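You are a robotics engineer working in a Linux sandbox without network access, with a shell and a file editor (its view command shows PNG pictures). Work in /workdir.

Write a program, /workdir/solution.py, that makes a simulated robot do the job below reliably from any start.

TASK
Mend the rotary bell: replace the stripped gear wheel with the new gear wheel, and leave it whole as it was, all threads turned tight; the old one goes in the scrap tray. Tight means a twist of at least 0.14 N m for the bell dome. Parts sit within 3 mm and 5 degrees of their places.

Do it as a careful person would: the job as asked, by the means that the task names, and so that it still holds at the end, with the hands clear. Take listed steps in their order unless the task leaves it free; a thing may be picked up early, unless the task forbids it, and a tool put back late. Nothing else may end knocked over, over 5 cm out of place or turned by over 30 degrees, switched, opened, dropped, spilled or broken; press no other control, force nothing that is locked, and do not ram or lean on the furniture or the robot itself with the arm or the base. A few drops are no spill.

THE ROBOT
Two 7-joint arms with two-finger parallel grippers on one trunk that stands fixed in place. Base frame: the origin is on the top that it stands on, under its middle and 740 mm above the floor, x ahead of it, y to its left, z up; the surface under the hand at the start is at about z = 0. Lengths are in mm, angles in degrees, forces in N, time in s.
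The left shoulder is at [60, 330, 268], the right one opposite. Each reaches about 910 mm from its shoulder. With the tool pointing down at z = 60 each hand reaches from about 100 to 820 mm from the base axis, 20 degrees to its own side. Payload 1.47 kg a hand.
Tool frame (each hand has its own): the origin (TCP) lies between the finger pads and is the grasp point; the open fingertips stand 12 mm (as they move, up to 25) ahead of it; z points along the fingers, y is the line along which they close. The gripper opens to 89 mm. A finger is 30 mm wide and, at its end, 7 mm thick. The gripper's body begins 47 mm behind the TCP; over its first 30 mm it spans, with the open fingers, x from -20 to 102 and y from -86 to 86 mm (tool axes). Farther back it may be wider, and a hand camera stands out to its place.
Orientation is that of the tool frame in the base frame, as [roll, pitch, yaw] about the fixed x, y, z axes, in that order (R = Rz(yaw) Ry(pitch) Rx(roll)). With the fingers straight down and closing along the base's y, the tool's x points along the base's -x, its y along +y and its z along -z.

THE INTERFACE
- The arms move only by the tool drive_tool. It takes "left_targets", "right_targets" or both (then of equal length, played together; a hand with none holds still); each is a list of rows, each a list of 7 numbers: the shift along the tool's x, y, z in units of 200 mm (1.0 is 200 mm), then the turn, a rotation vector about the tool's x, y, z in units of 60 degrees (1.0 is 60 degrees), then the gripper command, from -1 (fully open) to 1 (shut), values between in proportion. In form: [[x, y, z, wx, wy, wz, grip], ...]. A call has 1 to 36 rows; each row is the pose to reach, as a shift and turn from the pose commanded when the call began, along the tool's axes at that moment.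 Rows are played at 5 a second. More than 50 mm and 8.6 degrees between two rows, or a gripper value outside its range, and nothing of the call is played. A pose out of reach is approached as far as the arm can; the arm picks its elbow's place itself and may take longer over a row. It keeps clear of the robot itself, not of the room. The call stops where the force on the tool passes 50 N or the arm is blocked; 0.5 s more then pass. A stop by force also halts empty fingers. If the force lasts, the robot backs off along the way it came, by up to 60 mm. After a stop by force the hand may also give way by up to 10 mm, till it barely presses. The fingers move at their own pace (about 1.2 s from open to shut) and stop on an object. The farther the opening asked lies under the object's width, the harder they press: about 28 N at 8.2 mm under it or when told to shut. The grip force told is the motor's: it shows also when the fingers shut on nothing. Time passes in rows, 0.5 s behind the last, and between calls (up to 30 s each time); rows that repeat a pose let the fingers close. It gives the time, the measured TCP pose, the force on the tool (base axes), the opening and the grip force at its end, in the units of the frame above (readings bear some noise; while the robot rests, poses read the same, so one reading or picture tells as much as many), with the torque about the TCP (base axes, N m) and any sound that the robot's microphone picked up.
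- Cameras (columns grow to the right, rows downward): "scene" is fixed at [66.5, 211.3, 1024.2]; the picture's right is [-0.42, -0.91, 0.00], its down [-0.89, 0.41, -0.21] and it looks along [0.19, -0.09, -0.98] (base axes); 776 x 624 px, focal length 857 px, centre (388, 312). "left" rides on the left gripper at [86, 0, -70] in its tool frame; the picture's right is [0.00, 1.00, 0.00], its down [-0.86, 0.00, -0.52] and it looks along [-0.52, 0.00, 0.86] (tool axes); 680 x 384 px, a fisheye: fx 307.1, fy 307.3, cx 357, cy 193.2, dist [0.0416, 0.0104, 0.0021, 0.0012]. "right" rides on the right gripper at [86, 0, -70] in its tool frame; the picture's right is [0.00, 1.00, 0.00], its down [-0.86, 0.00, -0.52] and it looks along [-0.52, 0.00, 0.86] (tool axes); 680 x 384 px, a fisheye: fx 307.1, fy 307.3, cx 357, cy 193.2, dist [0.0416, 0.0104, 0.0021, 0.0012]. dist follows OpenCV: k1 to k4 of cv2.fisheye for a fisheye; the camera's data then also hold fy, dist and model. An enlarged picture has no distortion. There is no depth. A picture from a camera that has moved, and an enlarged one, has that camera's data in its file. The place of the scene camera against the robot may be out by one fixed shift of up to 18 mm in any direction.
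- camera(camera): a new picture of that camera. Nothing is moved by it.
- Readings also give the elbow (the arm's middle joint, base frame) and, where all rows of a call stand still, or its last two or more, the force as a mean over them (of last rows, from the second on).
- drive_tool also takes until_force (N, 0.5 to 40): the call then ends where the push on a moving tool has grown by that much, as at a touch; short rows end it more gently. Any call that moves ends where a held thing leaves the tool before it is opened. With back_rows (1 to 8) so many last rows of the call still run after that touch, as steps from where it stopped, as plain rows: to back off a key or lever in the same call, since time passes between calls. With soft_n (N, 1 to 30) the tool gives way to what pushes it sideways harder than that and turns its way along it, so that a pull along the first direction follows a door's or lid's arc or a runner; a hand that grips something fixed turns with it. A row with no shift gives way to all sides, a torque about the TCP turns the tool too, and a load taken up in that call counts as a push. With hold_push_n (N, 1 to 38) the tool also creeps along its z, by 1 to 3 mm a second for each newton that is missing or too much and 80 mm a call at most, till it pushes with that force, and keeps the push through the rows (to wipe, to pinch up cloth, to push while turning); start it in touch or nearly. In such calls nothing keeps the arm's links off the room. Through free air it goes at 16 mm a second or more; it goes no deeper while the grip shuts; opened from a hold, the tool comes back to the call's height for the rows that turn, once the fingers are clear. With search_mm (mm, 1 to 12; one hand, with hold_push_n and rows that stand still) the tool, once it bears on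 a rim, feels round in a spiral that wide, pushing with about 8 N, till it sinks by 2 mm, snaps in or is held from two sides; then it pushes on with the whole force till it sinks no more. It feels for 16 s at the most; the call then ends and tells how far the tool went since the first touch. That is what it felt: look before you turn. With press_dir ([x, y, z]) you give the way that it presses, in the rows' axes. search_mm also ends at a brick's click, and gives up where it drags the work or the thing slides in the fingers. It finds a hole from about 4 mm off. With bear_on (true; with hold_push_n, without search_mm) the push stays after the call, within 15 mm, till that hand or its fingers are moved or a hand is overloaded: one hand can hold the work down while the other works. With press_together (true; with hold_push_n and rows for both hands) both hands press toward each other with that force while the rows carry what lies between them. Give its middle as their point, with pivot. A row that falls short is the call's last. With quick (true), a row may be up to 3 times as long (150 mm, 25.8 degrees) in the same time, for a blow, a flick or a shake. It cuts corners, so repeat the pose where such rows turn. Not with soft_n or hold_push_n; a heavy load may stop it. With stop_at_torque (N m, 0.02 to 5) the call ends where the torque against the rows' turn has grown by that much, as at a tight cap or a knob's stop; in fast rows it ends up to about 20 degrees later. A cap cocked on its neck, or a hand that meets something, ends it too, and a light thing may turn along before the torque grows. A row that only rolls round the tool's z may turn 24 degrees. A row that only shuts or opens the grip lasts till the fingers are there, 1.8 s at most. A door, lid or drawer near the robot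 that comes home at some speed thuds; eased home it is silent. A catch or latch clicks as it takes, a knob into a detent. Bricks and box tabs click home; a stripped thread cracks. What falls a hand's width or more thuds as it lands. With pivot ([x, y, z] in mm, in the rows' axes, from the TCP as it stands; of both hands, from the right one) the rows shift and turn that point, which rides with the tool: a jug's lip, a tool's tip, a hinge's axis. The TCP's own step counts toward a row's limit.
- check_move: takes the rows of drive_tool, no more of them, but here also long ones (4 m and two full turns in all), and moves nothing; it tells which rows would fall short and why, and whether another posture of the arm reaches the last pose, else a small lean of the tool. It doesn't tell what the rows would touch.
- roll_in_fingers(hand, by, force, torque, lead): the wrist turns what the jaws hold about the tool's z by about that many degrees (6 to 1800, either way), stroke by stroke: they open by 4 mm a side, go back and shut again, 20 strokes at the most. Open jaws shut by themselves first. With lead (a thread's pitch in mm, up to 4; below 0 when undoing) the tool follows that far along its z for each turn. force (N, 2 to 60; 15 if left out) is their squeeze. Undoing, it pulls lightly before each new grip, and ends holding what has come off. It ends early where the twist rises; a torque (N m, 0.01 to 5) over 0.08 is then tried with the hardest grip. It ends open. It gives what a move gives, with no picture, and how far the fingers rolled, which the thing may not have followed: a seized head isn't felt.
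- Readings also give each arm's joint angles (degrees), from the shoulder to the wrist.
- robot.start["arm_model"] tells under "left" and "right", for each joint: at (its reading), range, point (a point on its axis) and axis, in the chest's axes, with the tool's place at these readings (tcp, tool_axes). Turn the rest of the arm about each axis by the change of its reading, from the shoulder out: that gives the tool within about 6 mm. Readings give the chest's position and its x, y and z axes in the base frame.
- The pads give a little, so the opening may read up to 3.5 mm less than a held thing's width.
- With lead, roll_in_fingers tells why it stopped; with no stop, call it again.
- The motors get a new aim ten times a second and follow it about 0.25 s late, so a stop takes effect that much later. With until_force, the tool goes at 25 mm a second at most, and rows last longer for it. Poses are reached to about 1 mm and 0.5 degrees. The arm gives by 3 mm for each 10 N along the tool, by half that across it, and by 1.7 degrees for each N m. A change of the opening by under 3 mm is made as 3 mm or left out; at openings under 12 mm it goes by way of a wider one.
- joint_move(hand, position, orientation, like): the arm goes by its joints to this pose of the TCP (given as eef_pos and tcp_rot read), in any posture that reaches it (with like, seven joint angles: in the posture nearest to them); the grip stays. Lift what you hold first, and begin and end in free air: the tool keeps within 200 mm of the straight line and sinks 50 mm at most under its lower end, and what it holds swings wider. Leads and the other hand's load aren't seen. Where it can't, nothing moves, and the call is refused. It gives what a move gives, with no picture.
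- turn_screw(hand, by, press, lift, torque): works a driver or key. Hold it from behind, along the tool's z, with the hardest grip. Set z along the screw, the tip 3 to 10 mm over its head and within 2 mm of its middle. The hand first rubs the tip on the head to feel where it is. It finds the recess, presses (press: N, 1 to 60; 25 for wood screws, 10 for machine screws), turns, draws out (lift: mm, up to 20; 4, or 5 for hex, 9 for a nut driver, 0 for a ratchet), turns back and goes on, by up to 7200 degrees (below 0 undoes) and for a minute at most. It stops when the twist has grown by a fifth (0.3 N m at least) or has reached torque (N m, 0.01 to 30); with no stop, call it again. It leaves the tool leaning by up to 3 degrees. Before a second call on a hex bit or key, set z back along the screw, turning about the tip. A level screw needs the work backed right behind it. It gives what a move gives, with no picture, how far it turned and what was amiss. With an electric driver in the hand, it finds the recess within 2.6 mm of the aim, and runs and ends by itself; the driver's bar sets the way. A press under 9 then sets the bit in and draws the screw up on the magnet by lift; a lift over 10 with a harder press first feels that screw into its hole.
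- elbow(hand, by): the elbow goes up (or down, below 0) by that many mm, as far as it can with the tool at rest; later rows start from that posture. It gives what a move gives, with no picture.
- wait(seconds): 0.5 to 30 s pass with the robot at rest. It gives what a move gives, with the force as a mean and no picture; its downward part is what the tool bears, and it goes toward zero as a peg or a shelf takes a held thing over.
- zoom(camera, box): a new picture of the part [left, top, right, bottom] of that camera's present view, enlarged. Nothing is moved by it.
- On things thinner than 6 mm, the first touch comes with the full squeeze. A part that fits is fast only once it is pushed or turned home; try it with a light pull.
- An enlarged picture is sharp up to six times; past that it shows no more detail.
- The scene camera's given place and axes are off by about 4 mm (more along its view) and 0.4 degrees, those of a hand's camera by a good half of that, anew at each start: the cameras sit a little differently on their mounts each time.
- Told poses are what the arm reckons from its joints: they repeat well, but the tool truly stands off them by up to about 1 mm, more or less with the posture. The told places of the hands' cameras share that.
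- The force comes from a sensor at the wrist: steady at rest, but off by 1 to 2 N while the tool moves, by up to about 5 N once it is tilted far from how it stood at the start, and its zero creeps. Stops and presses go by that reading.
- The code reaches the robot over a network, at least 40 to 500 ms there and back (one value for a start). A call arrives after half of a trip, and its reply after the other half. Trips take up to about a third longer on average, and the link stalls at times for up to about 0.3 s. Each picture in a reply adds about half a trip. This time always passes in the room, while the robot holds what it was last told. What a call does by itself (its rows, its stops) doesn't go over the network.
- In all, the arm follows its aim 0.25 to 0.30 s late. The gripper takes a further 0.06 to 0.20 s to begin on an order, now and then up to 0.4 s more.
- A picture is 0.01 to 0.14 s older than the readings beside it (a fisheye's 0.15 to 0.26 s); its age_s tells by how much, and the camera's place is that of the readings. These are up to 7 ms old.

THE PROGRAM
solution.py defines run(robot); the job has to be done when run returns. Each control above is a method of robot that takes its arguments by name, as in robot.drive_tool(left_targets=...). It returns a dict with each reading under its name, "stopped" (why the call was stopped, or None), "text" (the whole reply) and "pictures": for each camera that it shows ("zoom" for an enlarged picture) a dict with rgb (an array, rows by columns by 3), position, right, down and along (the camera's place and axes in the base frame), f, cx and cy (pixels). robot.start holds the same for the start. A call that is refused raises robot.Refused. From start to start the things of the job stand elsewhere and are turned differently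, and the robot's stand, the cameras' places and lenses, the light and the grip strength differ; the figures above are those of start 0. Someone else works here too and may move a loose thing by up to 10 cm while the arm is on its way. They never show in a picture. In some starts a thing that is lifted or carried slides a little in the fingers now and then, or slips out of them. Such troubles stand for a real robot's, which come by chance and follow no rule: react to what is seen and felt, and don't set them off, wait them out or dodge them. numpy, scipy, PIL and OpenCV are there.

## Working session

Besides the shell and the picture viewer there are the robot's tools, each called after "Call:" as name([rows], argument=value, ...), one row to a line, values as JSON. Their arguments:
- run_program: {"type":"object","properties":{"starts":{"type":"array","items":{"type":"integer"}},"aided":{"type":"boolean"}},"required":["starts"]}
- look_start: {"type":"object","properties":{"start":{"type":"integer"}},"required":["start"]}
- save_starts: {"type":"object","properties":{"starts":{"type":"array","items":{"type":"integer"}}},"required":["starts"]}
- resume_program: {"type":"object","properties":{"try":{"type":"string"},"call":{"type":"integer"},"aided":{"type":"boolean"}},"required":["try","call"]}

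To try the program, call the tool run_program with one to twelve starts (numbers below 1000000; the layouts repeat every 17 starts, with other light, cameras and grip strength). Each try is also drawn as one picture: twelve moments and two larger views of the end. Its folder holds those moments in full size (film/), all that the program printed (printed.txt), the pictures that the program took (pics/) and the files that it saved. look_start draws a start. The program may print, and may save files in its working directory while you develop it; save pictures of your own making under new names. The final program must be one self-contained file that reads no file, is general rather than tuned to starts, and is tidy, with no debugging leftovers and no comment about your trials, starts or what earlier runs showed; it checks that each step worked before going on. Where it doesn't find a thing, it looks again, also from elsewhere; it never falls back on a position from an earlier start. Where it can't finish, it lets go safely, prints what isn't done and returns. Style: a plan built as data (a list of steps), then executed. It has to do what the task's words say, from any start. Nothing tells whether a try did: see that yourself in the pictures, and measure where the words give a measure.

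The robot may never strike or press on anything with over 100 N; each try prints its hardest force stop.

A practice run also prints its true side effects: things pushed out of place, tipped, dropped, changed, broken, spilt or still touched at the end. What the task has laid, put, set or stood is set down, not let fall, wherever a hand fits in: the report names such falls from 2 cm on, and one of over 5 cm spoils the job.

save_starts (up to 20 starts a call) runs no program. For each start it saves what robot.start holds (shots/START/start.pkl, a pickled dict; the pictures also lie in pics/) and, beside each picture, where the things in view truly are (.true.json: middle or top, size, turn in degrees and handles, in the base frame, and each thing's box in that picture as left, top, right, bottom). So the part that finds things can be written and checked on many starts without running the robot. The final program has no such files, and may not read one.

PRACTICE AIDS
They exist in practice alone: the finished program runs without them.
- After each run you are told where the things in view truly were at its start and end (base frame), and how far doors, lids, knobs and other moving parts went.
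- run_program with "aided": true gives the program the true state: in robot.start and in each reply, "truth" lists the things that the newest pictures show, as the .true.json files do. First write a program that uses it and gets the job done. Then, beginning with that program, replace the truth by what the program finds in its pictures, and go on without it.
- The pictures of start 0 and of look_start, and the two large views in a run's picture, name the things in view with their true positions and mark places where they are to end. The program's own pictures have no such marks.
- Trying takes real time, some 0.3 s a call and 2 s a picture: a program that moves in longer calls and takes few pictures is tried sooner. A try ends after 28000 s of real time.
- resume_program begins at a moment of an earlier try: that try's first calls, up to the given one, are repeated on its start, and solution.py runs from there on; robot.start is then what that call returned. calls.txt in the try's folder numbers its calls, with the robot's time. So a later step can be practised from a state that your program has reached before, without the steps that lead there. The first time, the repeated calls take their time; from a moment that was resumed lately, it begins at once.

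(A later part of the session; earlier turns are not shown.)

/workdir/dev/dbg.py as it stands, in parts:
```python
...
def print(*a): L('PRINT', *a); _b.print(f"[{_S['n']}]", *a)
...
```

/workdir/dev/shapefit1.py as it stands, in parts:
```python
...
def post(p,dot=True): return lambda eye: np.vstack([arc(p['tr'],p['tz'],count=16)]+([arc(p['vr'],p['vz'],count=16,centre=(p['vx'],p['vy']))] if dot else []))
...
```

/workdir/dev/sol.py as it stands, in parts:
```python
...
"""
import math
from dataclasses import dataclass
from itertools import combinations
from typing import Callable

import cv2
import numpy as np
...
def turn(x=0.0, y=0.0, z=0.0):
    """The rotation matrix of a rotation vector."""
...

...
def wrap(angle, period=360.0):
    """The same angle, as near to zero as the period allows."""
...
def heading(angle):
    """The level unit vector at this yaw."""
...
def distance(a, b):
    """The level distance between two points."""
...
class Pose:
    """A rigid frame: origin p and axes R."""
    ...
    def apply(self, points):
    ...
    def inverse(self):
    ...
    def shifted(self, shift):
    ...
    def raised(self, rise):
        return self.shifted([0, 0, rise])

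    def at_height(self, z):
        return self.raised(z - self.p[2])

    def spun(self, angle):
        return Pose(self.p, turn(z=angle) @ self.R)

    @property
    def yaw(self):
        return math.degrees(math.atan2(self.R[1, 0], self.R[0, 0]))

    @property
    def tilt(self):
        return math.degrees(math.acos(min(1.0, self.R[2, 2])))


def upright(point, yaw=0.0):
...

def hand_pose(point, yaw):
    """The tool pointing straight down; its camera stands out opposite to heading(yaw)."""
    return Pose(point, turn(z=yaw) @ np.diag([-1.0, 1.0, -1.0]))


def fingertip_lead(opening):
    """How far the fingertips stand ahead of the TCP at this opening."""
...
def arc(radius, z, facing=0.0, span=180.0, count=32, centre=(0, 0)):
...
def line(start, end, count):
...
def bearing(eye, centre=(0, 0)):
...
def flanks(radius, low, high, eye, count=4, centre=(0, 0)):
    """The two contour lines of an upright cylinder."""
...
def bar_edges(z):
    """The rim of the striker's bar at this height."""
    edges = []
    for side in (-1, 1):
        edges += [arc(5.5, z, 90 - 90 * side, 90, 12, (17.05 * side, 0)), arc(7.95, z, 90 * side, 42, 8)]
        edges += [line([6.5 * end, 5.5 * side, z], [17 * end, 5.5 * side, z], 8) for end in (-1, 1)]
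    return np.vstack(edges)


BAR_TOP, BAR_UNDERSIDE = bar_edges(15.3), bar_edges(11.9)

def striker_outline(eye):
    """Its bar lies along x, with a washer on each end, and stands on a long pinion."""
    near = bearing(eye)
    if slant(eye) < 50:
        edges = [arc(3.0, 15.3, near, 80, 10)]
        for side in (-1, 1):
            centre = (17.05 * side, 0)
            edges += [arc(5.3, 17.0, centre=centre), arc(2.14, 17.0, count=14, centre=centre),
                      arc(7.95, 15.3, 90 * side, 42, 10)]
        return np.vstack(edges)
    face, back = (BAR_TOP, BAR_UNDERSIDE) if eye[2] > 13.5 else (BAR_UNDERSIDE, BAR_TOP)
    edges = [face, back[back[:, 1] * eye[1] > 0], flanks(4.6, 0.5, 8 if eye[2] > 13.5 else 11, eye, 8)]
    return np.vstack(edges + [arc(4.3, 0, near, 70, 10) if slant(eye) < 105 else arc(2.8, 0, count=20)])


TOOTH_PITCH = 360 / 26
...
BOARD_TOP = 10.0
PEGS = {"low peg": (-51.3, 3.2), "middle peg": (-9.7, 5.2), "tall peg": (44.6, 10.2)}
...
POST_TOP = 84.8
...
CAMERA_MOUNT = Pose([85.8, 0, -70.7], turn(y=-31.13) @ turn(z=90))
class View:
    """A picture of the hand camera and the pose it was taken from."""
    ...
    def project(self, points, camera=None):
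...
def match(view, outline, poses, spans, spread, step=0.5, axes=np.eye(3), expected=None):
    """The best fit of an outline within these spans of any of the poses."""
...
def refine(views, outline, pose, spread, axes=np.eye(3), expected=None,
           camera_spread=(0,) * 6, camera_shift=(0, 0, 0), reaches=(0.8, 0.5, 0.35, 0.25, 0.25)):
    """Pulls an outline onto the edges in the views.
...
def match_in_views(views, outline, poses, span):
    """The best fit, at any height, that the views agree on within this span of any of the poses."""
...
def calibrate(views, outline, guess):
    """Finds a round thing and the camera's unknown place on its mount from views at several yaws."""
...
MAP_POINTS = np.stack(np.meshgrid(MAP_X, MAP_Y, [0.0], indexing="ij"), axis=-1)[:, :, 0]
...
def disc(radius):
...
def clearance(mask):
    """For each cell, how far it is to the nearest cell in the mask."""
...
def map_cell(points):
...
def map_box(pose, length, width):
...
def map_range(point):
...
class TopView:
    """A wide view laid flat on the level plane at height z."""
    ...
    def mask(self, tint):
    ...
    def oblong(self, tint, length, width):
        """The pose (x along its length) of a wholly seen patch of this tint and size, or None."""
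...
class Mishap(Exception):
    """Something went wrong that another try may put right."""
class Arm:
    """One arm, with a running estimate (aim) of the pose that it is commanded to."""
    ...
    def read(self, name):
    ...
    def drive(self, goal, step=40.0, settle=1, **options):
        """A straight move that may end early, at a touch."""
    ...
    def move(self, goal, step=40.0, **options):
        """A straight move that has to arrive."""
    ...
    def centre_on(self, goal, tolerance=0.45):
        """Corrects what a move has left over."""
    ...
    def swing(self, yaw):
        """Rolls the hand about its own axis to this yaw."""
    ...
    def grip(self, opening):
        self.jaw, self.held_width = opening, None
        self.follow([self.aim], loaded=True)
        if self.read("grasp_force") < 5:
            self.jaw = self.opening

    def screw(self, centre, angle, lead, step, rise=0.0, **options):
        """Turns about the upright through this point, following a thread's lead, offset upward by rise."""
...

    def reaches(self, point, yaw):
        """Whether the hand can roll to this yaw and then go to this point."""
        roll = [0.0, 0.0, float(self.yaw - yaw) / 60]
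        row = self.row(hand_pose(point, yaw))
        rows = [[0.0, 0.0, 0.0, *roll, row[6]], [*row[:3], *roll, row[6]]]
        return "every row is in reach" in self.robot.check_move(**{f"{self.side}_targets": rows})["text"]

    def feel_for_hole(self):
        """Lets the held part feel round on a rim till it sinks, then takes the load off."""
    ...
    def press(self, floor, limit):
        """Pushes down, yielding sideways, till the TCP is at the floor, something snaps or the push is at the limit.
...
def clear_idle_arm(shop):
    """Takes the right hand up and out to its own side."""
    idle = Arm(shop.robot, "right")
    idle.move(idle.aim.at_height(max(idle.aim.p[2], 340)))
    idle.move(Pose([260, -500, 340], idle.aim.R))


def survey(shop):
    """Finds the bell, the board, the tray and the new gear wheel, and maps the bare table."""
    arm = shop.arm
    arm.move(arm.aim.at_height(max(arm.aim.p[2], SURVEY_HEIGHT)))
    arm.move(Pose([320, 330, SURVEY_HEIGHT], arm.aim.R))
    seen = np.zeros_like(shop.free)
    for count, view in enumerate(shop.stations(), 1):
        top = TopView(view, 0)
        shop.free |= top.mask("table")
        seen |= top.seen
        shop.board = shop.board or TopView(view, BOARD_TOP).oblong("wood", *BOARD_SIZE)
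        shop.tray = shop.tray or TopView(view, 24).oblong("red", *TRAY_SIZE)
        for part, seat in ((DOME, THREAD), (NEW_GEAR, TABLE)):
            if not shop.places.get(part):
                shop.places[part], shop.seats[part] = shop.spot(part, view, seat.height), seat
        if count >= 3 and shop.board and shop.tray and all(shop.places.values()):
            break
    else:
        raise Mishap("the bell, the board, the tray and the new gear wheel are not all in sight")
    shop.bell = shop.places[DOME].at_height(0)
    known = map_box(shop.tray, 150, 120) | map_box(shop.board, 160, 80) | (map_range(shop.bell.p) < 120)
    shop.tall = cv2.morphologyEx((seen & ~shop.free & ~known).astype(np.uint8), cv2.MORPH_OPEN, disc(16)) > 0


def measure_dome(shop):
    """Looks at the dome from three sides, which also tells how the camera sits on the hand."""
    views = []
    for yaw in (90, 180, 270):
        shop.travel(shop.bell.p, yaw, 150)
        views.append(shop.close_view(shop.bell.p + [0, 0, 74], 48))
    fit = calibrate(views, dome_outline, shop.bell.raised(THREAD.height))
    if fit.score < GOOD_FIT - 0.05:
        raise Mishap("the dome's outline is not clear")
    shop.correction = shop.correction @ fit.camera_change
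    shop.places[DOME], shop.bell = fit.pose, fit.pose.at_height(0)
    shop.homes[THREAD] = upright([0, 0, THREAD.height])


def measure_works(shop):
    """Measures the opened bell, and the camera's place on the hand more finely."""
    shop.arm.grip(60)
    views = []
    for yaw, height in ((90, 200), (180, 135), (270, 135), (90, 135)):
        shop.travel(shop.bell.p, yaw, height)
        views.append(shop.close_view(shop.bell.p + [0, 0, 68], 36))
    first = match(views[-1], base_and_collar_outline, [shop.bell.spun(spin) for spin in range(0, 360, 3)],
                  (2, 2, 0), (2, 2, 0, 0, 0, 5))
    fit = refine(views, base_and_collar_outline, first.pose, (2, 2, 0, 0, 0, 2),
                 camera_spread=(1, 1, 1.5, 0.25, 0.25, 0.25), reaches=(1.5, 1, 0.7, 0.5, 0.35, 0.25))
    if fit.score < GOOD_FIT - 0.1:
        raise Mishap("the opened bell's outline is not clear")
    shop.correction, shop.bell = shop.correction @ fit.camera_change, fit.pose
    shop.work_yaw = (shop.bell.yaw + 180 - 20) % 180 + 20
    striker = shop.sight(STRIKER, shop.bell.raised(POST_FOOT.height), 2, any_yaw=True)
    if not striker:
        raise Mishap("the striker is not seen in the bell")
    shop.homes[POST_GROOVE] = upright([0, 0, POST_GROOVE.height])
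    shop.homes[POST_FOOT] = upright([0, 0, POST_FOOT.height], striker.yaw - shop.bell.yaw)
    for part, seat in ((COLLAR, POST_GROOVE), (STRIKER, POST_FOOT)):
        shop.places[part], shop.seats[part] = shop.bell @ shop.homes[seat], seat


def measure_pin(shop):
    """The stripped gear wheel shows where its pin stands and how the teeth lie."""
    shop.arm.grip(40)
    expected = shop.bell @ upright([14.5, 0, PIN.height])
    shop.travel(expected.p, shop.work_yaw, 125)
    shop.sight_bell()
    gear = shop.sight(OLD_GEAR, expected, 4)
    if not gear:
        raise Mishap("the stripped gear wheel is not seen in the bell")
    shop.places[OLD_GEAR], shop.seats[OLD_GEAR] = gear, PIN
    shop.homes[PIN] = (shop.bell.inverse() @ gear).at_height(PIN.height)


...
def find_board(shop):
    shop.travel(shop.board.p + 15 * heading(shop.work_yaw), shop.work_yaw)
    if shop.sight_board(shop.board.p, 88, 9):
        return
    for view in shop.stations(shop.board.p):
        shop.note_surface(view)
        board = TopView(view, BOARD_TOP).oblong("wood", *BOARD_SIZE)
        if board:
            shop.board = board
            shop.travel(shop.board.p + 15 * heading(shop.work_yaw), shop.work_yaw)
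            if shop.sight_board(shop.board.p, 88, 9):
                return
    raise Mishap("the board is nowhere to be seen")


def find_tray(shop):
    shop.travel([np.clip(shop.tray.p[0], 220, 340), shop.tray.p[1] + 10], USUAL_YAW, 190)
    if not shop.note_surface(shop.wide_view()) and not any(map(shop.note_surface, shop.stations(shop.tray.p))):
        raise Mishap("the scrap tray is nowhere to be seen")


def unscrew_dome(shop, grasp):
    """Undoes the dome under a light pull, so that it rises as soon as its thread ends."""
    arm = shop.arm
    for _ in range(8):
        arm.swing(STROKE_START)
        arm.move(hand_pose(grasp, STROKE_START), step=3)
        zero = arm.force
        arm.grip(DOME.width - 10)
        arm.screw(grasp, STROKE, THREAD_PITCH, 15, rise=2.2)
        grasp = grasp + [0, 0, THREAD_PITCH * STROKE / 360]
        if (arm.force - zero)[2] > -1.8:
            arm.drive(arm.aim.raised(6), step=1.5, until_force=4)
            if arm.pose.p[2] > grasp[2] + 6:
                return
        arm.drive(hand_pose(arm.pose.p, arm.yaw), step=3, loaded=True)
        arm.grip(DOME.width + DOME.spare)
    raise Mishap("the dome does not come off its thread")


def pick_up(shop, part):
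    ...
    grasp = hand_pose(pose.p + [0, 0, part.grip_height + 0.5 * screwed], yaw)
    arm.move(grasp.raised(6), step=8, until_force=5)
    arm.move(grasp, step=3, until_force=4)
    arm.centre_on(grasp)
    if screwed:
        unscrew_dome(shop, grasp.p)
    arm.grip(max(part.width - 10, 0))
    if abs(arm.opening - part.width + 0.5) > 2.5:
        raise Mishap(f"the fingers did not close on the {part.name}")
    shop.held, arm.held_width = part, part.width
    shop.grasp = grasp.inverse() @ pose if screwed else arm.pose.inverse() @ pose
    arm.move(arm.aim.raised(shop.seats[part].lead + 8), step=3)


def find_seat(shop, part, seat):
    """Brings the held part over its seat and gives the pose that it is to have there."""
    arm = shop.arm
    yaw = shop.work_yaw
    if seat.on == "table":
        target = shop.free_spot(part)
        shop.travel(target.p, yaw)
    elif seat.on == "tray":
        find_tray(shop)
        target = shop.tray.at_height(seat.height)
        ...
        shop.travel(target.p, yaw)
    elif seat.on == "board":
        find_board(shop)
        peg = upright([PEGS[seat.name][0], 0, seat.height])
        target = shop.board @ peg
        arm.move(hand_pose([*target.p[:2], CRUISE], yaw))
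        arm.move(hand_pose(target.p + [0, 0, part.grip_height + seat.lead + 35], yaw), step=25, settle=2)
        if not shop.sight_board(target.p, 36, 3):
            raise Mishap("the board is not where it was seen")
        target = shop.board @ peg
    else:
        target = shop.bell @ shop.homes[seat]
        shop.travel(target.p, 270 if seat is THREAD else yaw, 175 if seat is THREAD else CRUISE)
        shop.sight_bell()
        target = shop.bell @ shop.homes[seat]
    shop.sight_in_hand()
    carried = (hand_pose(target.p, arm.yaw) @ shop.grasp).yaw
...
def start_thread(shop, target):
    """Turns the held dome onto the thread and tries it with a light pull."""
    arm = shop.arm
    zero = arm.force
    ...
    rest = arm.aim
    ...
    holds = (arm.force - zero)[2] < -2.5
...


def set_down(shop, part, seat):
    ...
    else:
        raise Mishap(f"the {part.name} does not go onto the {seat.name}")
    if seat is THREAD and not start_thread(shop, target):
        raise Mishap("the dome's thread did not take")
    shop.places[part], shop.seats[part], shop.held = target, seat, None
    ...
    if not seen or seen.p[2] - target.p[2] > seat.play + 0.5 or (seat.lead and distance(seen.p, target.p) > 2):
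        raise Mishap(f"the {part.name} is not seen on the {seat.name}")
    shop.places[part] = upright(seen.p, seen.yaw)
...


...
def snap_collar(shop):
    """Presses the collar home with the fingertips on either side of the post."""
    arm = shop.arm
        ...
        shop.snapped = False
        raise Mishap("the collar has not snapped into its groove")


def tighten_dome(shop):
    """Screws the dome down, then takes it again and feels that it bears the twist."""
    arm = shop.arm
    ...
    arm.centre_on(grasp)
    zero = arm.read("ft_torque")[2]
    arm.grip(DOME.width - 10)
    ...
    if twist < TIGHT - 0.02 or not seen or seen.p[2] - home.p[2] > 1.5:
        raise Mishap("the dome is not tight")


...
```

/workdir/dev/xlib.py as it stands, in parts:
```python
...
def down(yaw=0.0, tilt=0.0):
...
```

```bash
cd /workdir/dev; mkdir -p old/src_v2; cp src/*.py old/src_v2/
python3 - <<'E'
import re
p='src/b_shapes.py'; s=open(p).read()
s=s.replace("arc(5.5, z, 90 - 90 * side, 90, 12, (17.05 * side, 0))","arc(5.35, z, 90 - 90 * side, 90, 12, (17.05 * side, 0))")
s=s.replace("line([6.5 * end, 5.5 * side, z], [17 * end, 5.5 * side, z], 8)","line([6.5 * end, 5.35 * side, z], [17 * end, 5.35 * side, z], 8)")
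s=s.replace("bar_edges(15.3), bar_edges(11.9)","bar_edges(15.45), bar_edges(11.6)")
s=s.replace("flanks(4.6, 0.5, 8","flanks(4.45, 0.5, 8").replace("arc(4.3, 0, near, 70, 10)","arc(4.15, 0, near, 70, 10)")
open(p,'w').write(s)

p='src/a_geometry.py'; s=open(p).read()
s=s.replace('''def hand_pose(point, yaw):
    """The tool pointing straight down; its camera stands out opposite to heading(yaw)."""
    return Pose(point, turn(z=yaw) @ np.diag([-1.0, 1.0, -1.0]))
''','''def hand_pose(point, yaw, lean=0.0):
    """The tool pointing down; its camera stands out opposite to heading(yaw), and a lean raises the camera's side."""
    return Pose(point, turn(z=yaw) @ np.diag([-1.0, 1.0, -1.0]) @ turn(y=lean))
''')
s=s.replace('''math.degrees(math.acos(min(1.0, self.R[2, 2])))''','''math.degrees(math.acos(np.clip(self.R[2, 2], -1, 1)))''')
open(p,'w').write(s)

p='src/e_arm.py'; s=open(p).read()
s=s.replace('''    def reaches(self, point, yaw):
        """Whether the hand can roll to this yaw and then go to this point."""
        roll = [0.0, 0.0, float(self.yaw - yaw) / 60]
        row = self.row(hand_pose(point, yaw))
        rows = [[0.0, 0.0, 0.0, *roll, row[6]], [*row[:3], *roll, row[6]]]
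        return''','''    def reaches(self, yaw, point, *poses):
        """Whether the hand can roll to this yaw, go to this point and then through these poses."""
        roll = [0.0, 0.0, float(self.yaw - yaw) / 60]
        row = self.row(hand_pose(point, yaw))
        rows = [[0.0, 0.0, 0.0, *roll, row[6]], [*row[:3], *roll, row[6]], *map(self.row, poses)]
        return''')
s=s.replace('''    @property
    def stopped(self):''','''    @property
    def holds(self):
        """Whether something keeps the fingers from closing as far as they are told to."""
        return self.opening > self.jaw + 2

    @property
    def stopped(self):''')
open(p,'w').write(s)
E
rm src/f_job.py
cat > src/f_parts.py <<'E'
# ------------------------------------------------------------ parts and seats

@dataclass(frozen=True)
class Part:
    name: str
    outline: Callable
    tint: str
    radius: float           # of a circle round it
    height: float
    width: float            # between the pads
    spare: float            # how much wider the fingers open to take it
    grip_height: float      # of the TCP above its foot
    period: float           # the turn after which it looks the same; 0 if it is round
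    waist: float            # the height at which it is widest
    rests: tuple            # the tilts at which it can come to lie

    def sag(self, tilt):
        """How far it reaches below its waist at this tilt."""
        along = self.waist if tilt < 90 else self.height - self.waist
        return along * abs(math.cos(math.radians(tilt))) + self.width / 2 * math.sin(math.radians(tilt))

    def resting_poses(self, point, tilt):
        """Its poses at all turns when it lies at this tilt on this point."""
        level = tilt % 180 == 0
        if self.period == 180:
            yaws, spins = range(0, 180 if level else 360, 5), [0]
        else:
            yaws, spins = [0] if level else range(0, 360, 10), np.unique(np.arange(3) * self.period / 3)
        waist = point + [0, 0, self.sag(tilt)]
        return [Pose(waist, turn(z=yaw) @ turn(x=tilt) @ turn(z=spin)) @ Pose([0, 0, -self.waist])
                for yaw in yaws for spin in spins]


DOME = Part("bell dome", dome_outline, "pale", 29, 28, 58, 17, 24.0, 0, 5, (0, 20, 40, 62, 180))
COLLAR = Part("retaining collar", collar_outline, "red", 6, 8, 12, 14, 26.8, 0, 4, (0, 90))
STRIKER = Part("striker", striker_outline, "brass", 22.5, 18, 16, 12, 36.5, 180, 13.5, (0, 80, 180))
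OLD_GEAR, NEW_GEAR = (
    Part(name, gear_outline, tint, 10.4, 11, 20, 11, 30.7, TOOTH_PITCH, 8, (0, 48, 90, 132, 180))
    for name, tint in (("stripped gear wheel", "brown"), ("new gear wheel", "pale")))


@dataclass(frozen=True)
class Seat:
    name: str
    on: str                 # "bell", "board", "tray" or "table"
    height: float           # of the part's foot when it is home
    lead: float = 0.0       # how far above that the part meets the post, pin or peg
    play: float = 1.3       # how much higher it may be let go


TABLE = Seat("table", "table", 0.0)
TRAY = Seat("scrap tray", "tray", 4.0)
MIDDLE_PEG = Seat("middle peg", "board", BOARD_TOP, PEGS["middle peg"][1], play=2.0)
TALL_PEG = Seat("tall peg", "board", BOARD_TOP, PEGS["tall peg"][1], play=2.0)
PIN = Seat("gear pin", "bell", 54.8, 11.0)
POST_FOOT = Seat("foot of the post", "bell", 55.0, POST_TOP - 55.0)
POST_GROOVE = Seat("groove of the post", "bell", 71.0, POST_TOP - 71.0, play=3.0)
THREAD = Seat("thread of the post", "bell", 60.0, 5.0, play=3.2)
ASTRAY = Seat("unknown place", "table", 0.0, POST_FOOT.lead)

# The things as blocks (x, y, length and width or radius, height), each laid over those before it.
BOARD_SIZE, TRAY_SIZE = (140, 60), (110, 80)
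BOARD_BLOCKS = [(0, 0, BOARD_SIZE, BOARD_TOP), *((x, 0, 3, BOARD_TOP + height) for x, height in PEGS.values())]
TRAY_BLOCKS = [(0, 0, TRAY_SIZE, 26), (0, 0, (100, 70), TRAY.height)]
BELL_BLOCKS = [(0, 0, (126, 60), 8), (0, 0, (142, 24), 48), (0, 0, (102, 34), 51), (-22, -33, 7, 61),
               (0, 0, 26.5, 58), (0, 0, 24, 55), (14.6, 0, 2, 66), (0, 0, 3, POST_TOP)]

CRUISE = 142.0              # TCP height at which any held part clears the bell
SURVEY_HEIGHT = 320.0
USUAL_YAW = 90.0
YAW_RANGE = (0.0, 315.0)    # what the wrist can be rolled to
STEEPEST_LEAN = 62.0        # at which the wrist still clears the table
STANDING = 10.0             # the tilt up to which a part counts as upright
SHOULDER = np.array([60.0, 330.0, 268.0])
GOOD_FIT = 0.4
THREAD_PITCH = 0.8
STROKE_START, STROKE = 20.0, 240.0
TIGHT = 0.2
TRIES = 5


def in_work_area(point):
    return 70 < point[0] < 540 and -360 < point[1] < 540 and distance(point, SHOULDER) > 120


# ---------------------------------------------------------- room for the hand

@lru_cache
def hand_envelope(opening):
    """Points on the fingers, their links, the gripper body, the camera and the wrist, in the tool frame."""
    half = opening / 2
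    slabs = [(-15, 15, half, half + 9, fingertip_lead(opening)), (-15, 15, half, half + 25, -5),
             (-20, 102, 0, half + 42, -47), (-42, 102, 0, 55, -100), (-118, 118, 0, 55, -225), (-70, 70, 0, 125, -235)]
    return np.array([[x, y * side, z] for back, front, inner, outer, z in slabs
                     for x in np.linspace(back, front, math.ceil((front - back) / 6) + 1)
                     for y in np.linspace(inner, outer, math.ceil((outer - inner) / 6) + 1) for side in (-1, 1)])


class Room:
    """Tells from a map of heights how well the hand fits in."""

    def __init__(self, heights):
        self.heights = heights
        self.margins = [(cv2.dilate(heights, disc(margin)), weight)
                        for margin, weight in ((2, 1), (6, 0.2), (12, 0.04), (24, 0.005))]

    def crowding(self, tool, opening):
        """About how deep the hand at this pose would cut into things, and a little for passing close by."""
        points = tool.apply(hand_envelope(round(opening)))
        cells = map_cell(points)
        return sum(weight * max(0.0, (heights[cells] - points[:, 2]).max()) for heights, weight in self.margins)


def corner_grip(waist, yaw, lean, floor):
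    """The tool's pose that has this point just inside the back corner of the pads, with the fingers off the floor."""
    lead = fingertip_lead(20)
    tool = hand_pose(waist, yaw, lean) @ Pose([11, 0, 3.5 - lead])
    lowest = tool.apply([[-15, 0, lead], [15, 0, lead]])[:, 2].min()
    return tool.raised(max(0.0, floor + 0.8 - lowest))


E
cat > src/g_workshop.py <<'E'
# -------------------------------------------------------------- what is where

class Workshop:
    """The working arm, its camera and all that has been found."""

    def __init__(self, robot):
        self.robot = robot
        self.arm = Arm(robot, "left")
        self.correction = Pose()
        self.lens = self.wide_view()
        self.seen, self.free, self.tall = np.zeros((3, *MAP_POINTS.shape[:2]), bool)
        self.bell = self.board = self.tray = None
        self.work_yaw = USUAL_YAW
        self.places = {}        # where each part was last seen or left
        self.seats = {}         # what it sat on then
        self.homes = {}         # each bell seat, in the bell's frame
        self.held = self.grasp = None

    # pictures

    def wide_view(self):
        picture = self.robot.camera(camera="left")["pictures"]["left"]
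        return View(picture, self.correction, self.arm.opening)

    def close_view(self, point, radius):
        camera = self.arm.pose @ CAMERA_MOUNT @ self.correction
        size = np.array(self.lens.rgb.shape[1::-1])
        half = int(np.clip(self.lens.focal[0] * radius / np.linalg.norm(point - camera.p), 57, size[1] // 2 - 1))
        middle = np.clip(np.round(self.lens.project(point, camera)), half, size - half)
        box = [int(value) for value in (*(middle - half), *(middle + half))]
        picture = self.robot.zoom(camera="left", box=box)["pictures"]["zoom"]
        return View(picture, self.correction, self.arm.opening)

    def sight(self, part, expected, span, any_yaw=False, depth=0):
        """The part's pose if it stands upright within this span and depth of the expected one, else None."""
        view = self.close_view(expected.p + [0, 0, part.height / 2], part.radius + span + 4)
        if part is STRIKER:
            spins = np.arange(-90, 90, 3.0) if any_yaw else np.arange(-9, 10, 3.0)
        else:
            spins = np.arange(-3, 3) * part.period / 6 if part.period else [0]
        ray = (expected.p - view.camera.p) / (expected.p - view.camera.p)[2]
        poses = [upright(expected.p + rise * ray, expected.yaw + spin)
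                 for spin in spins for rise in np.arange(-depth, depth + 1, 3)]
        fit = match(view, part.outline, poses, (span, span, 0), (9, 9, 0.5 + depth, 0, 0, 20 * bool(part.period)),
                    step=0.4 + span / 60)
        if fit.score < GOOD_FIT:
            return None
        return fit.pose.shifted(ray * (expected.p - fit.pose.p)[2]) if depth else fit.pose

    def sight_on_seat(self, part, target):
        """The part's pose, with its height and tilt, if it is at or just over its place on a post, pin or peg."""
        view = self.close_view(target.p + [0, 0, part.height / 2], part.radius + 8)
        spins = np.arange(-2, 3) * min(part.period / 5, 3.0) if part.period else [0]
        fit = match(view, part.outline, [target.spun(spin).raised(rise) for spin in spins for rise in (0, 2, 4)],
                    (3, 3, 0), (0.6, 0.6, 3, 3, 3, 20 * bool(part.period)), step=0.4, expected=target)
        return fit.pose if fit.score > GOOD_FIT else None

    def sight_in_hand(self):
        """Renews where the held part sits between the fingers, which centre it."""
        part = self.held
        centred = self.grasp.shifted([0, -self.grasp.apply([0, 0, part.waist])[1], 0])
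        view = self.close_view((self.arm.pose @ centred).apply([0, 0, part.height / 2]), part.radius + 10)
        expected, axes = view.tool @ centred, view.tool.R
        spins = np.arange(-2, 3) * min(part.period / 5, 4.0) if part.period else [0]
        turning = 20 * bool(part.period)
        fits = []
        for span, leans in ((3, [0]), (9, np.arange(-24, 25, 8))):
            poses = [Pose(expected.p, turn(*(lean * axes[:, 1])) @ expected.R @ turn(z=spin))
                     for lean in leans for spin in spins]
            fits.append(match(view, part.outline, poses, (span, 0.8, span), (5, 0.5, 5, 0.3, 8, turning), 0.4, axes))
            if fits[-1].score > GOOD_FIT + 0.15:
                break
        fit = max(fits, key=lambda fit: fit.score)
        if fit.score < GOOD_FIT:
            raise Mishap(f"the {part.name} is not seen in the fingers")
        level = Pose(fit.pose.p, axes @ np.diag([-1.0, 1.0, -1.0]))
        seen = level.inverse() @ fit.pose
        if part is DOME and seen.tilt < 3.5:
            fit = refine([view], part.outline, level @ upright([0, 0, 0], seen.yaw), (5, 0.5, 5, 0, 0, 0), axes)
        self.grasp = view.tool.inverse() @ fit.pose

    def sight_bell(self):
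        view = self.close_view(self.bell.p + [0, 0, 65], 32)
        fit = match(view, base_outline, [self.bell], (2, 2, 0), (1.5, 1.5, 0, 0, 0, 0), step=0.4)
        if fit.score > 0.25:
            self.bell = fit.pose

    def sight_board(self, point, radius, span):
        """Renews the board's pose; tells whether it is still about where it was."""
        view = self.close_view(point, radius)
        spins = [0] if span < 5 else [half + spin for half in (0, 180) for spin in (-3, -1.5, 0, 1.5, 3)]
        fit = match(view, board_outline, [self.board.spun(spin) for spin in spins], (span, span, 0),
                    (span, span, 0.6, 0, 0, span / 3), step=0.4 + span / 25)
        if fit.score > GOOD_FIT:
            self.board = fit.pose
        return fit.score > GOOD_FIT

    # the map

    def note_surface(self, view):
        """Adds a wide view to the map of the table; gives the board and the tray where it shows them."""
        top = TopView(view, 0)
        self.seen |= top.seen
        self.free |= top.mask("table")
        board, tray = TopView(view, BOARD_TOP).oblong("wood", *BOARD_SIZE), TopView(view, 24).oblong("red", *TRAY_SIZE)
        self.board, self.tray = board or self.board, tray or self.tray
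        return board, tray

    def relief(self):
        """How high the bell, the board and the tray stand on each cell of the map."""
        heights = np.zeros(self.free.shape, np.float32)
        for pose, blocks in ((self.board, BOARD_BLOCKS), (self.tray, TRAY_BLOCKS), (self.bell, BELL_BLOCKS)):
            for x, y, size, height in blocks:
                middle = pose @ Pose([x, y, 0])
                heights[map_range(middle.p) < size if np.isscalar(size) else map_box(middle, *size)] = height
        return heights

    def floor(self, point):
        """The height of what lies under this point."""
        return float(np.median(self.relief()[map_range(point) < 9]))

    def room(self, part):
        """The room that the hand has when it handles this part."""
        relief = self.relief()
        accounted = (clearance(relief > 0) < 20) | (map_range(self.places[part].p) < part.radius + part.height + 6)
        heights = np.select([self.tall, self.free | accounted, self.seen],
                            [np.minimum(30 + 4 * clearance(~self.tall), 200), 0, 30], 70)
        for other, pose in self.places.items():
            if other is not part:
                cells = map_box(upright(pose.p, pose.yaw), 2 * other.radius, other.width)
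                heights[cells] = pose.p[2] + other.height
        return Room(np.maximum(heights, relief).astype(np.float32))

    def best_yaw(self, part, point, yaws=np.arange(YAW_RANGE[0], YAW_RANGE[1] + 1, 15)):
        """The yaw at which the hand, open for this part, has most room at this point."""
        room = self.room(part)

        def cost(yaw):
            return room.crowding(hand_pose(point, yaw), part.width + part.spare) + abs(yaw - self.work_yaw) / 400

        for yaw in sorted(yaws, key=cost):
            if self.arm.reaches(yaw, point):
                return float(yaw)
        raise Mishap(f"the place {np.round(point)} is out of reach")

    def free_spot(self, part, lean=0.0):
        """A clear place for this part on the table near the bell, and a yaw at which the hand can lean over it."""
        room = self.room(part)
        space = clearance((room.heights > 0) | ~self.free)
        merit = np.minimum(space, part.radius + 60) - 0.05 * map_range(self.bell.p)
        merit[(map_range(SHOULDER) < 225) | (MAP_POINTS[..., 0] < 170) | (clearance(self.tall) < 95)] -= 100
        points, merits = MAP_POINTS[::10, ::10].reshape(-1, 3), merit[::10, ::10].ravel()
        options = []
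        for index in np.argsort(-merits)[:150]:
            for yaw in np.arange(YAW_RANGE[0], YAW_RANGE[1] + 1, 45) if lean else [self.work_yaw]:
                tool = corner_grip(points[index], yaw, lean, 0)
                options.append((20 * room.crowding(tool, 2 * part.radius + 12) - merits[index], index, yaw, tool))
        for _, index, yaw, tool in sorted(options)[:60]:
            if self.arm.reaches(yaw, [*tool.p[:2], CRUISE], tool.at_height(CRUISE), tool):
                return points[index], float(yaw)
        raise Mishap(f"there is no free place for the {part.name}")

    # getting about

    def rise(self):
        """Takes the hand straight up over everything, and sets it upright."""
        arm = self.arm
        if arm.aim.p[2] < CRUISE - 5:
            arm.move(arm.aim.at_height(CRUISE), step=20)
        if arm.aim.tilt < 175:
            arm.move(hand_pose(arm.aim.p, arm.yaw))

    def travel(self, point, yaw, height=CRUISE):
        """Goes over this point; the hand is swung only over the bell, where there is room."""
        arm = self.arm
        if arm.aim.p[2] < min(height, CRUISE) - 5 or arm.aim.tilt < 175:
            self.rise()
        if abs(yaw - arm.yaw) > 30:
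            if self.bell and arm.aim.p[2] < SURVEY_HEIGHT - 10 and distance(arm.aim.p, self.bell.p) > 20:
                arm.move(hand_pose([*self.bell.p[:2], arm.aim.p[2]], arm.yaw))
            arm.swing(yaw)
        arm.move(hand_pose([*point[:2], height], yaw), settle=2)

    def stations(self, near=None):
        """Goes to one lookout after another and gives the wide view from each."""
        lookouts = [(290, y, SURVEY_HEIGHT) for y in (330, 130, -70, -240)]
        if near is not None:
            lookouts.sort(key=lambda lookout: abs(lookout[1] + 50 - near[1]))
            lookouts.insert(0, (np.clip(near[0], 240, 340), np.clip(near[1] - 10, -240, 430), 260))
        lookouts += [(x, y, 280) for x, ys in ((210, (-160, 30)), (340, (430, 230, 30, -160))) for y in ys]
        for x, y, z in lookouts:
            self.travel((x, y), USUAL_YAW, z)
            yield self.wide_view()

    # searching

    def spots(self, part, view, floor):
        """The places at this height where a wide view shows a patch of the part's tint and size."""
        points = TopView(view, floor + 0.7 * part.height).spots(part.tint, 0.9 * min(part.radius, part.width * 0.7))
        return [point + [0, 0, floor] for point in points if in_work_area(point)]

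    def is_other_part(self, part, point, reach):
        return any(distance(pose.p, point) < reach and abs(pose.p[2] - point[2]) < reach
                   for other, pose in self.places.items() if other is not part)

    def inspect(self, part, point, span):
        """The part's pose, however it lies, if views from three sides show it within this span of the point."""
        room, views = self.room(part), []
        point = np.array([*point[:2], self.floor(point)])
        for offset in ((0, 50), (-90, 0), (90, 0), (0, -45), (-60, 60), (60, 60), (-70, -45), (70, -45)):
            lookout = hand_pose([*(point[:2] + offset), CRUISE], USUAL_YAW)
            if len(views) < 3 and room.crowding(lookout, 60) < 2 and self.arm.reaches(USUAL_YAW, lookout.p):
                self.travel(lookout.p, USUAL_YAW)
                views.append(self.close_view(point + [0, 0, part.height / 2 + 4], part.radius + span + 8))
        if len(views) < 2:
            return None
        fit = match_resting(views, part, point, span, point[2] > 40)
        found = fit.score > GOOD_FIT + 0.02 and not self.is_other_part(part, fit.pose.p, 5)
        return fit.pose if found else None

    def likely_places(self, part):
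        """Gives one place after another where a part that went astray may lie, each with a span."""
        last = self.places[part].p
        yield last, 14
        tried = []
        for view in self.stations(last):
            self.note_surface(view)
            for point in self.spots(part, view, 0.0)[:3]:
                if not self.is_other_part(part, point, 14) and all(distance(point, old) > 12 for old in tried):
                    tried.append(point)
                    yield point, 12
        yield self.bell.p, 22
        for thing, tiles in ((self.bell, [(x, y) for x in (-45, 0, 45) for y in (-32, 32)]),
                             (self.board, [(x, 0) for x in (-48, 0, 48)]), (self.tray, [(-24, 0), (24, 0)])):
            for x, y in tiles:
                yield thing.apply([x, y, 0]), 26

    def search(self, part):
        """Finds a part that is not where it should be."""
        self.rise()
        self.arm.grip(60)
        for point, span in self.likely_places(part):
            pose = self.inspect(part, point, span)
            if pose:
                self.places[part], self.seats[part] = pose, ASTRAY
                return
        raise Mishap(f"the {part.name} is nowhere to be seen")


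def match_resting(views, part, point, span, in_bell):
    """The best fit over all the ways that a part may lie; in the bell it may lie on top of other things."""
    rises = np.arange(0, 19, 130 / part.radius) - 9 * (part is DOME) if in_bell else [0]
    fits = [match_in_views(views, part.outline, part.resting_poses(point + [0, 0, rise], tilt), span)
            for tilt in part.rests for rise in rises]
    return max(fits, key=lambda fit: fit.score)


E
cat > src/h_actions.py <<'E'
# ------------------------------------------------------ finding and measuring

def clear_idle_arm(shop):
    """Takes the right hand up and out to its own side."""
    idle = Arm(shop.robot, "right")
    idle.move(idle.aim.at_height(max(idle.aim.p[2], 340)))
    idle.move(Pose([260, -500, 340], idle.aim.R))


def survey(shop):
    """Finds the bell, the board, the tray and the new gear wheel, and maps the bare table."""
    arm = shop.arm
    arm.move(arm.aim.at_height(max(arm.aim.p[2], SURVEY_HEIGHT)))
    arm.move(Pose([320, 330, SURVEY_HEIGHT], arm.aim.R))
    wanted = {DOME: THREAD, NEW_GEAR: TABLE}
    for count, view in enumerate(shop.stations(), 1):
        shop.note_surface(view)
        for part, seat in wanted.items():
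            for point in shop.spots(part, view, seat.height)[:3]:
                pose = part not in shop.places and shop.sight(part, upright(point), 12, depth=18 * (part is DOME))
                if pose:
                    shop.places[part], shop.seats[part] = pose, seat
        if count >= 3 and shop.board and shop.tray and len(shop.places) == len(wanted):
            break
    else:
        raise Mishap("the bell, the board, the tray and the new gear wheel are not all in sight")
    shop.bell = shop.places[DOME].at_height(0)
    known = map_box(shop.tray, 150, 120) | map_box(shop.board, 160, 80) | (map_range(shop.bell.p) < 120)
    shop.tall = cv2.morphologyEx((shop.seen & ~shop.free & ~known).astype(np.uint8), cv2.MORPH_OPEN, disc(16)) > 0


def measure_dome(shop):
    """Looks at the dome from three sides, which also tells how the camera sits on the hand."""
    views = []
    for yaw in (90, 180, 270):
        shop.travel(shop.bell.p, yaw, 150)
        views.append(shop.close_view(shop.bell.p + [0, 0, 74], 48))
    fit = calibrate(views, dome_outline, shop.bell.raised(THREAD.height))
    if fit.score < GOOD_FIT - 0.05:
        raise Mishap("the dome's outline is not clear")
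    shop.correction = shop.correction @ fit.camera_change
    shop.places[DOME], shop.bell = fit.pose, fit.pose.at_height(0)
    shop.homes[THREAD] = upright([0, 0, THREAD.height])


def measure_works(shop):
    """Measures the opened bell, and the camera's place on the hand more finely."""
    shop.arm.grip(60)
    views = []
    for yaw, height in ((90, 200), (180, 135), (270, 135), (90, 135)):
        shop.travel(shop.bell.p, yaw, height)
        views.append(shop.close_view(shop.bell.p + [0, 0, 68], 36))
    first = match(views[-1], base_and_collar_outline, [shop.bell.spun(spin) for spin in range(0, 360, 3)],
                  (2, 2, 0), (2, 2, 0, 0, 0, 5))
    fit = refine(views, base_and_collar_outline, first.pose, (2, 2, 0, 0, 0, 2),
                 camera_spread=(1, 1, 1.5, 0.25, 0.25, 0.25), reaches=(1.5, 1, 0.7, 0.5, 0.35, 0.25))
    if fit.score < GOOD_FIT - 0.1:
        raise Mishap("the opened bell's outline is not clear")
    shop.correction, shop.bell = shop.correction @ fit.camera_change, fit.pose
    shop.work_yaw = (shop.bell.yaw + 180 - 20) % 180 + 20
    striker = shop.sight(STRIKER, shop.bell.raised(POST_FOOT.height), 2, any_yaw=True)
    if not striker:
        raise Mishap("the striker is not seen in the bell")
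    shop.homes[POST_GROOVE] = upright([0, 0, POST_GROOVE.height])
    shop.homes[POST_FOOT] = upright([0, 0, POST_FOOT.height], striker.yaw - shop.bell.yaw)
    for part, seat in ((COLLAR, POST_GROOVE), (STRIKER, POST_FOOT)):
        shop.places[part], shop.seats[part] = shop.bell @ shop.homes[seat], seat


def measure_pin(shop):
    """The stripped gear wheel shows where its pin stands and how the teeth lie."""
    shop.arm.grip(40)
    expected = shop.bell @ upright([14.5, 0, PIN.height])
    shop.travel(expected.p, shop.work_yaw, 125)
    shop.sight_bell()
    gear = shop.sight(OLD_GEAR, expected, 4)
    if not gear:
        raise Mishap("the stripped gear wheel is not seen in the bell")
    shop.places[OLD_GEAR], shop.seats[OLD_GEAR] = gear, PIN
    shop.homes[PIN] = (shop.bell.inverse() @ gear).at_height(PIN.height)


def find_board(shop):
    """Measures the board where it was seen, or else wherever a wide view shows it."""
    sightings = (shop.note_surface(view)[0] for view in shop.stations(shop.board.p))
    for board in chain([shop.board], filter(None, sightings)):
        shop.travel(board.p + 15 * heading(shop.work_yaw), shop.work_yaw)
        if shop.sight_board(board.p, 88, 9):
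            return
    raise Mishap("the board is nowhere to be seen")


def find_tray(shop):
    shop.travel([np.clip(shop.tray.p[0], 220, 340), shop.tray.p[1] + 10], USUAL_YAW, 190)
    if not any(shop.note_surface(view)[1] for view in chain([shop.wide_view()], shop.stations(shop.tray.p))):
        raise Mishap("the scrap tray is nowhere to be seen")


def locate(shop, part, yaw):
    """Looks at a part where it was left, from above and from close by; searches for it if it is not there."""
    seat = shop.seats[part]
    pose = None if seat is ASTRAY else shop.places[part]
    if pose:
        shop.travel(pose.p, yaw)
    if pose and seat.on != "bell":
        pose = shop.sight(part, pose, 12)
    if pose:
        shop.arm.move(hand_pose(pose.p + [0, 0, part.height + 55], yaw), step=25, settle=2)
        pose = shop.sight(part, pose, 4)
    if pose:
        shop.places[part] = pose
    else:
        shop.search(part)


# --------------------------------------------------------------- taking parts

def grasp_yaw(shop, part):
    pose, seat = shop.places[part], shop.seats[part]
    point = pose.p + [0, 0, part.grip_height]
    if seat.on in ("bell", "board"):
        return shop.work_yaw + (wrap(pose.yaw - shop.work_yaw, 180) if part is STRIKER else 0)
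    if part is STRIKER:
        return shop.best_yaw(part, point, [pose.yaw % 180, pose.yaw % 180 + 180])
    return shop.best_yaw(part, point)


def close_fingers(shop, part, narrowest, widest):
    arm = shop.arm
    arm.grip(max(narrowest - 7, 0))
    if not narrowest < arm.opening < widest:
        raise Mishap(f"the fingers did not close on the {part.name}")
    shop.held, arm.held_width = part, arm.opening
    shop.grasp = arm.pose.inverse() @ shop.places[part]


def unscrew_dome(shop, grasp):
    """Undoes the dome under a light pull, so that it rises as soon as its thread ends."""
    arm = shop.arm
    for _ in range(8):
        arm.swing(STROKE_START)
        arm.move(hand_pose(grasp, STROKE_START), step=3)
        zero = arm.force
        arm.grip(DOME.width - 10)
        arm.screw(grasp, STROKE, THREAD_PITCH, 15, rise=2.2)
        grasp = grasp + [0, 0, THREAD_PITCH * STROKE / 360]
        if (arm.force - zero)[2] > -1.8:
            arm.drive(arm.aim.raised(6), step=1.5, until_force=4)
            if arm.pose.p[2] > grasp[2] + 6:
                return
        arm.drive(hand_pose(arm.pose.p, arm.yaw), step=3, loaded=True)
        arm.grip(DOME.width + DOME.spare)
    raise Mishap("the dome does not come off its thread")


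def take_standing(shop, part, yaw):
    """Takes an upright part from above and lifts it off whatever it stands on."""
    arm, pose, seat = shop.arm, shop.places[part], shop.seats[part]
    screwed = part is DOME and distance(pose.p, shop.bell.p) < 3
    grasp = hand_pose(pose.p + [0, 0, part.grip_height + 0.5 * screwed], yaw)
    if seat is ASTRAY:
        reach_in(shop, grasp, yaw, part.width + part.spare)
    else:
        arm.move(grasp.raised(6), step=8, until_force=5)
        arm.move(grasp, step=3, until_force=4)
        arm.centre_on(grasp)
    if screwed:
        unscrew_dome(shop, grasp.p)
    close_fingers(shop, part, part.width - 3, part.width + 2)
    if screwed:
        shop.grasp = grasp.inverse() @ pose
    arm.move(arm.aim.raised(seat.lead + 8), step=3)


def reach_in(shop, grasp, yaw, opening):
    """Goes over a grasp and down to it, or as far as the fingers get."""
    arm = shop.arm
    arm.grip(opening)
    shop.travel(grasp.p, yaw)
    arm.move(grasp.at_height(CRUISE))
    arm.move(grasp.raised(10), step=10, until_force=5)
    arm.drive(grasp, step=1.5, until_force=4)
    if not arm.stopped:
        arm.centre_on(grasp)


def righting_moves(part, pose, floor):
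    """The ways to handle a fallen part: a cost, the hand's yaw, its lean to take it and its lean to lay it down.

    A way with no lean only fetches the part to where there is room to turn it.
    """
    facing = bearing(-pose.R[:, 2])
    if part is STRIKER:
        facing += wrap(pose.yaw + 90 - facing, 180)
    if pose.tilt > 160:
        yaws = facing + np.arange(0, 360, 180 if part is STRIKER else 15)
        return [(0, yaw, STEEPEST_LEAN, -20) for yaw in yaws] + [(1, yaw, 0, 0) for yaw in yaws]
    height = pose.apply([0, 0, part.waist])[2] - floor
    dip = np.clip(pose.tilt - STEEPEST_LEAN, 0, math.degrees(math.asin(np.clip((height - 3) / 26, 0, 0.35))))
    return [(0, facing, -dip, min(STEEPEST_LEAN, pose.tilt - dip)), (0.5, facing, 0, min(STEEPEST_LEAN, pose.tilt)),
            (1, facing + 180, 0, 0), (3, facing + 90, 0, 0), (3, facing - 90, 0, 0)]


def take_fallen(shop, part):
    """Takes a fallen part by its waist, and gives the lean at which to lay it down."""
    arm, pose = shop.arm, shop.places[part]
    waist, opening = pose.apply([0, 0, part.waist]), 2 * part.radius + 12
    room, floor = shop.room(part), min(shop.floor(waist), waist[2] - 3)
    options = []
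    for cost, yaw, take_lean, lay_lean in righting_moves(part, pose, floor):
        grasp = corner_grip(waist, yaw, take_lean, floor)
        options.append((cost + room.crowding(grasp, opening), len(options), yaw % 360, grasp, lay_lean))
    for _, _, yaw, grasp, lay_lean in sorted(options):
        if yaw <= YAW_RANGE[1] and arm.reaches(yaw, [*grasp.p[:2], CRUISE], grasp.at_height(CRUISE), grasp):
            reach_in(shop, grasp, yaw, opening)
            close_fingers(shop, part, 4, opening - 4)
            arm.move(arm.aim.shifted(28 * (pose.R[:, 2] if pose.tilt < 68 else np.array([0, 0, 1]))), step=3)
            return lay_lean
    raise Mishap(f"the {part.name} lies out of reach")


def pick_up(shop, part, as_it_lies=False):
    """Finds the part, stands it on its foot again if it has fallen over, and takes it."""
    for _ in range(5):
        shop.arm.grip(part.width + part.spare)
        yaw = shop.work_yaw if shop.seats[part] is ASTRAY else grasp_yaw(shop, part)
        locate(shop, part, yaw)
        if shop.places[part].tilt < STANDING:
            take_standing(shop, part, grasp_yaw(shop, part) if part is STRIKER or shop.seats[part] is ASTRAY else yaw)
            return
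        lean = take_fallen(shop, part)
        if as_it_lies:
            return
        shop.rise()
        lay_down(shop, ASTRAY, *shop.free_spot(part, STEEPEST_LEAN), lean)
    raise Mishap(f"the {part.name} does not stand up")


# -------------------------------------------------------------- placing parts

def open_fingers(shop, seat, place):
    """Lets go of the held part, which is then at this place."""
    part, shop.held = shop.held, None
    shop.places[part], shop.seats[part] = place, seat
    shop.arm.grip(min(shop.arm.opening + part.spare + 0.5, 89))
    shop.arm.move(shop.arm.aim.raised(12), step=4)


def lay_down(shop, seat, point, yaw, lean=0.0):
    """Lowers the held part over this point till it touches, and lets go."""
    arm, part = shop.arm, shop.held
    sunk = hand_pose(point, yaw, lean) @ Pose(-shop.grasp.apply([0, 0, part.waist]))
    landing = sunk.raised(part.sag((sunk @ shop.grasp).tilt))
    shop.travel(sunk.p, yaw)
    arm.move(sunk.at_height(CRUISE))
    arm.move(landing.raised(12), step=12, until_force=6)
    for _ in range(3):
        arm.drive(sunk, step=1.3, until_force=3)
        if arm.pose.p[2] < landing.p[2] + 5:
            break
    open_fingers(shop, seat, (arm.pose @ shop.grasp).at_height(point[2]))


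def set_aside(shop, part):
    """Puts the part on a free place of the table."""
    if shop.seats[part].on == "bell" or shop.floor(shop.places[part].p) > 0:
        pick_up(shop, part)
        shop.rise()
        lay_down(shop, TABLE, *shop.free_spot(part))
    locate(shop, part, shop.work_yaw)


def scrap(shop, part):
    """Puts the part in the tray and looks whether it lies there."""
    if shop.seats[part] is ASTRAY:
        shop.search(part)
    if not lies_in_tray(shop, part):
        pick_up(shop, part, as_it_lies=True)
        find_tray(shop)
        middle = shop.tray.at_height(TRAY.height).p
        yaw = shop.best_yaw(part, middle + [0, 0, part.grip_height])
        lay_down(shop, TRAY, middle, yaw)
        locate(shop, part, yaw)
    if not lies_in_tray(shop, part):
        raise Mishap(f"the {part.name} is not seen in the scrap tray")


def lies_in_tray(shop, part):
    waist = (shop.tray.inverse() @ shop.places[part]).apply([0, 0, part.waist])
    return bool((np.abs(waist) < [TRAY_SIZE[0] / 2 - 4, TRAY_SIZE[1] / 2 - 4, 22]).all())


def find_seat(shop, part, seat):
    """Brings the held part over its seat and gives the pose that it is to have there."""
    arm, yaw = shop.arm, shop.work_yaw
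    if seat.on == "board":
        find_board(shop)
        peg = upright([PEGS[seat.name][0], 0, seat.height])
        target = shop.board @ peg
        arm.move(hand_pose([*target.p[:2], CRUISE], yaw))
        arm.move(hand_pose(target.p + [0, 0, part.grip_height + seat.lead + 35], yaw), step=25, settle=2)
        if not shop.sight_board(target.p, 36, 3):
            raise Mishap("the board is not where it was seen")
        target = shop.board @ peg
    else:
        target = shop.bell @ shop.homes[seat]
        shop.travel(target.p, *((270, 175) if seat is THREAD else (yaw, CRUISE)))
        shop.sight_bell()
        target = shop.bell @ shop.homes[seat]
    shop.sight_in_hand()
    carried = (hand_pose(target.p, arm.yaw) @ shop.grasp).yaw
    keeps_yaw = seat.on == "bell" and part.period
    return upright(target.p, carried + (wrap(target.yaw - carried, part.period) if keeps_yaw else 0))


def lower(shop, seat, target):
    """Lowers the held part onto its post, pin or peg; tells whether it got home."""
    arm = shop.arm
    home = target @ shop.grasp.inverse()
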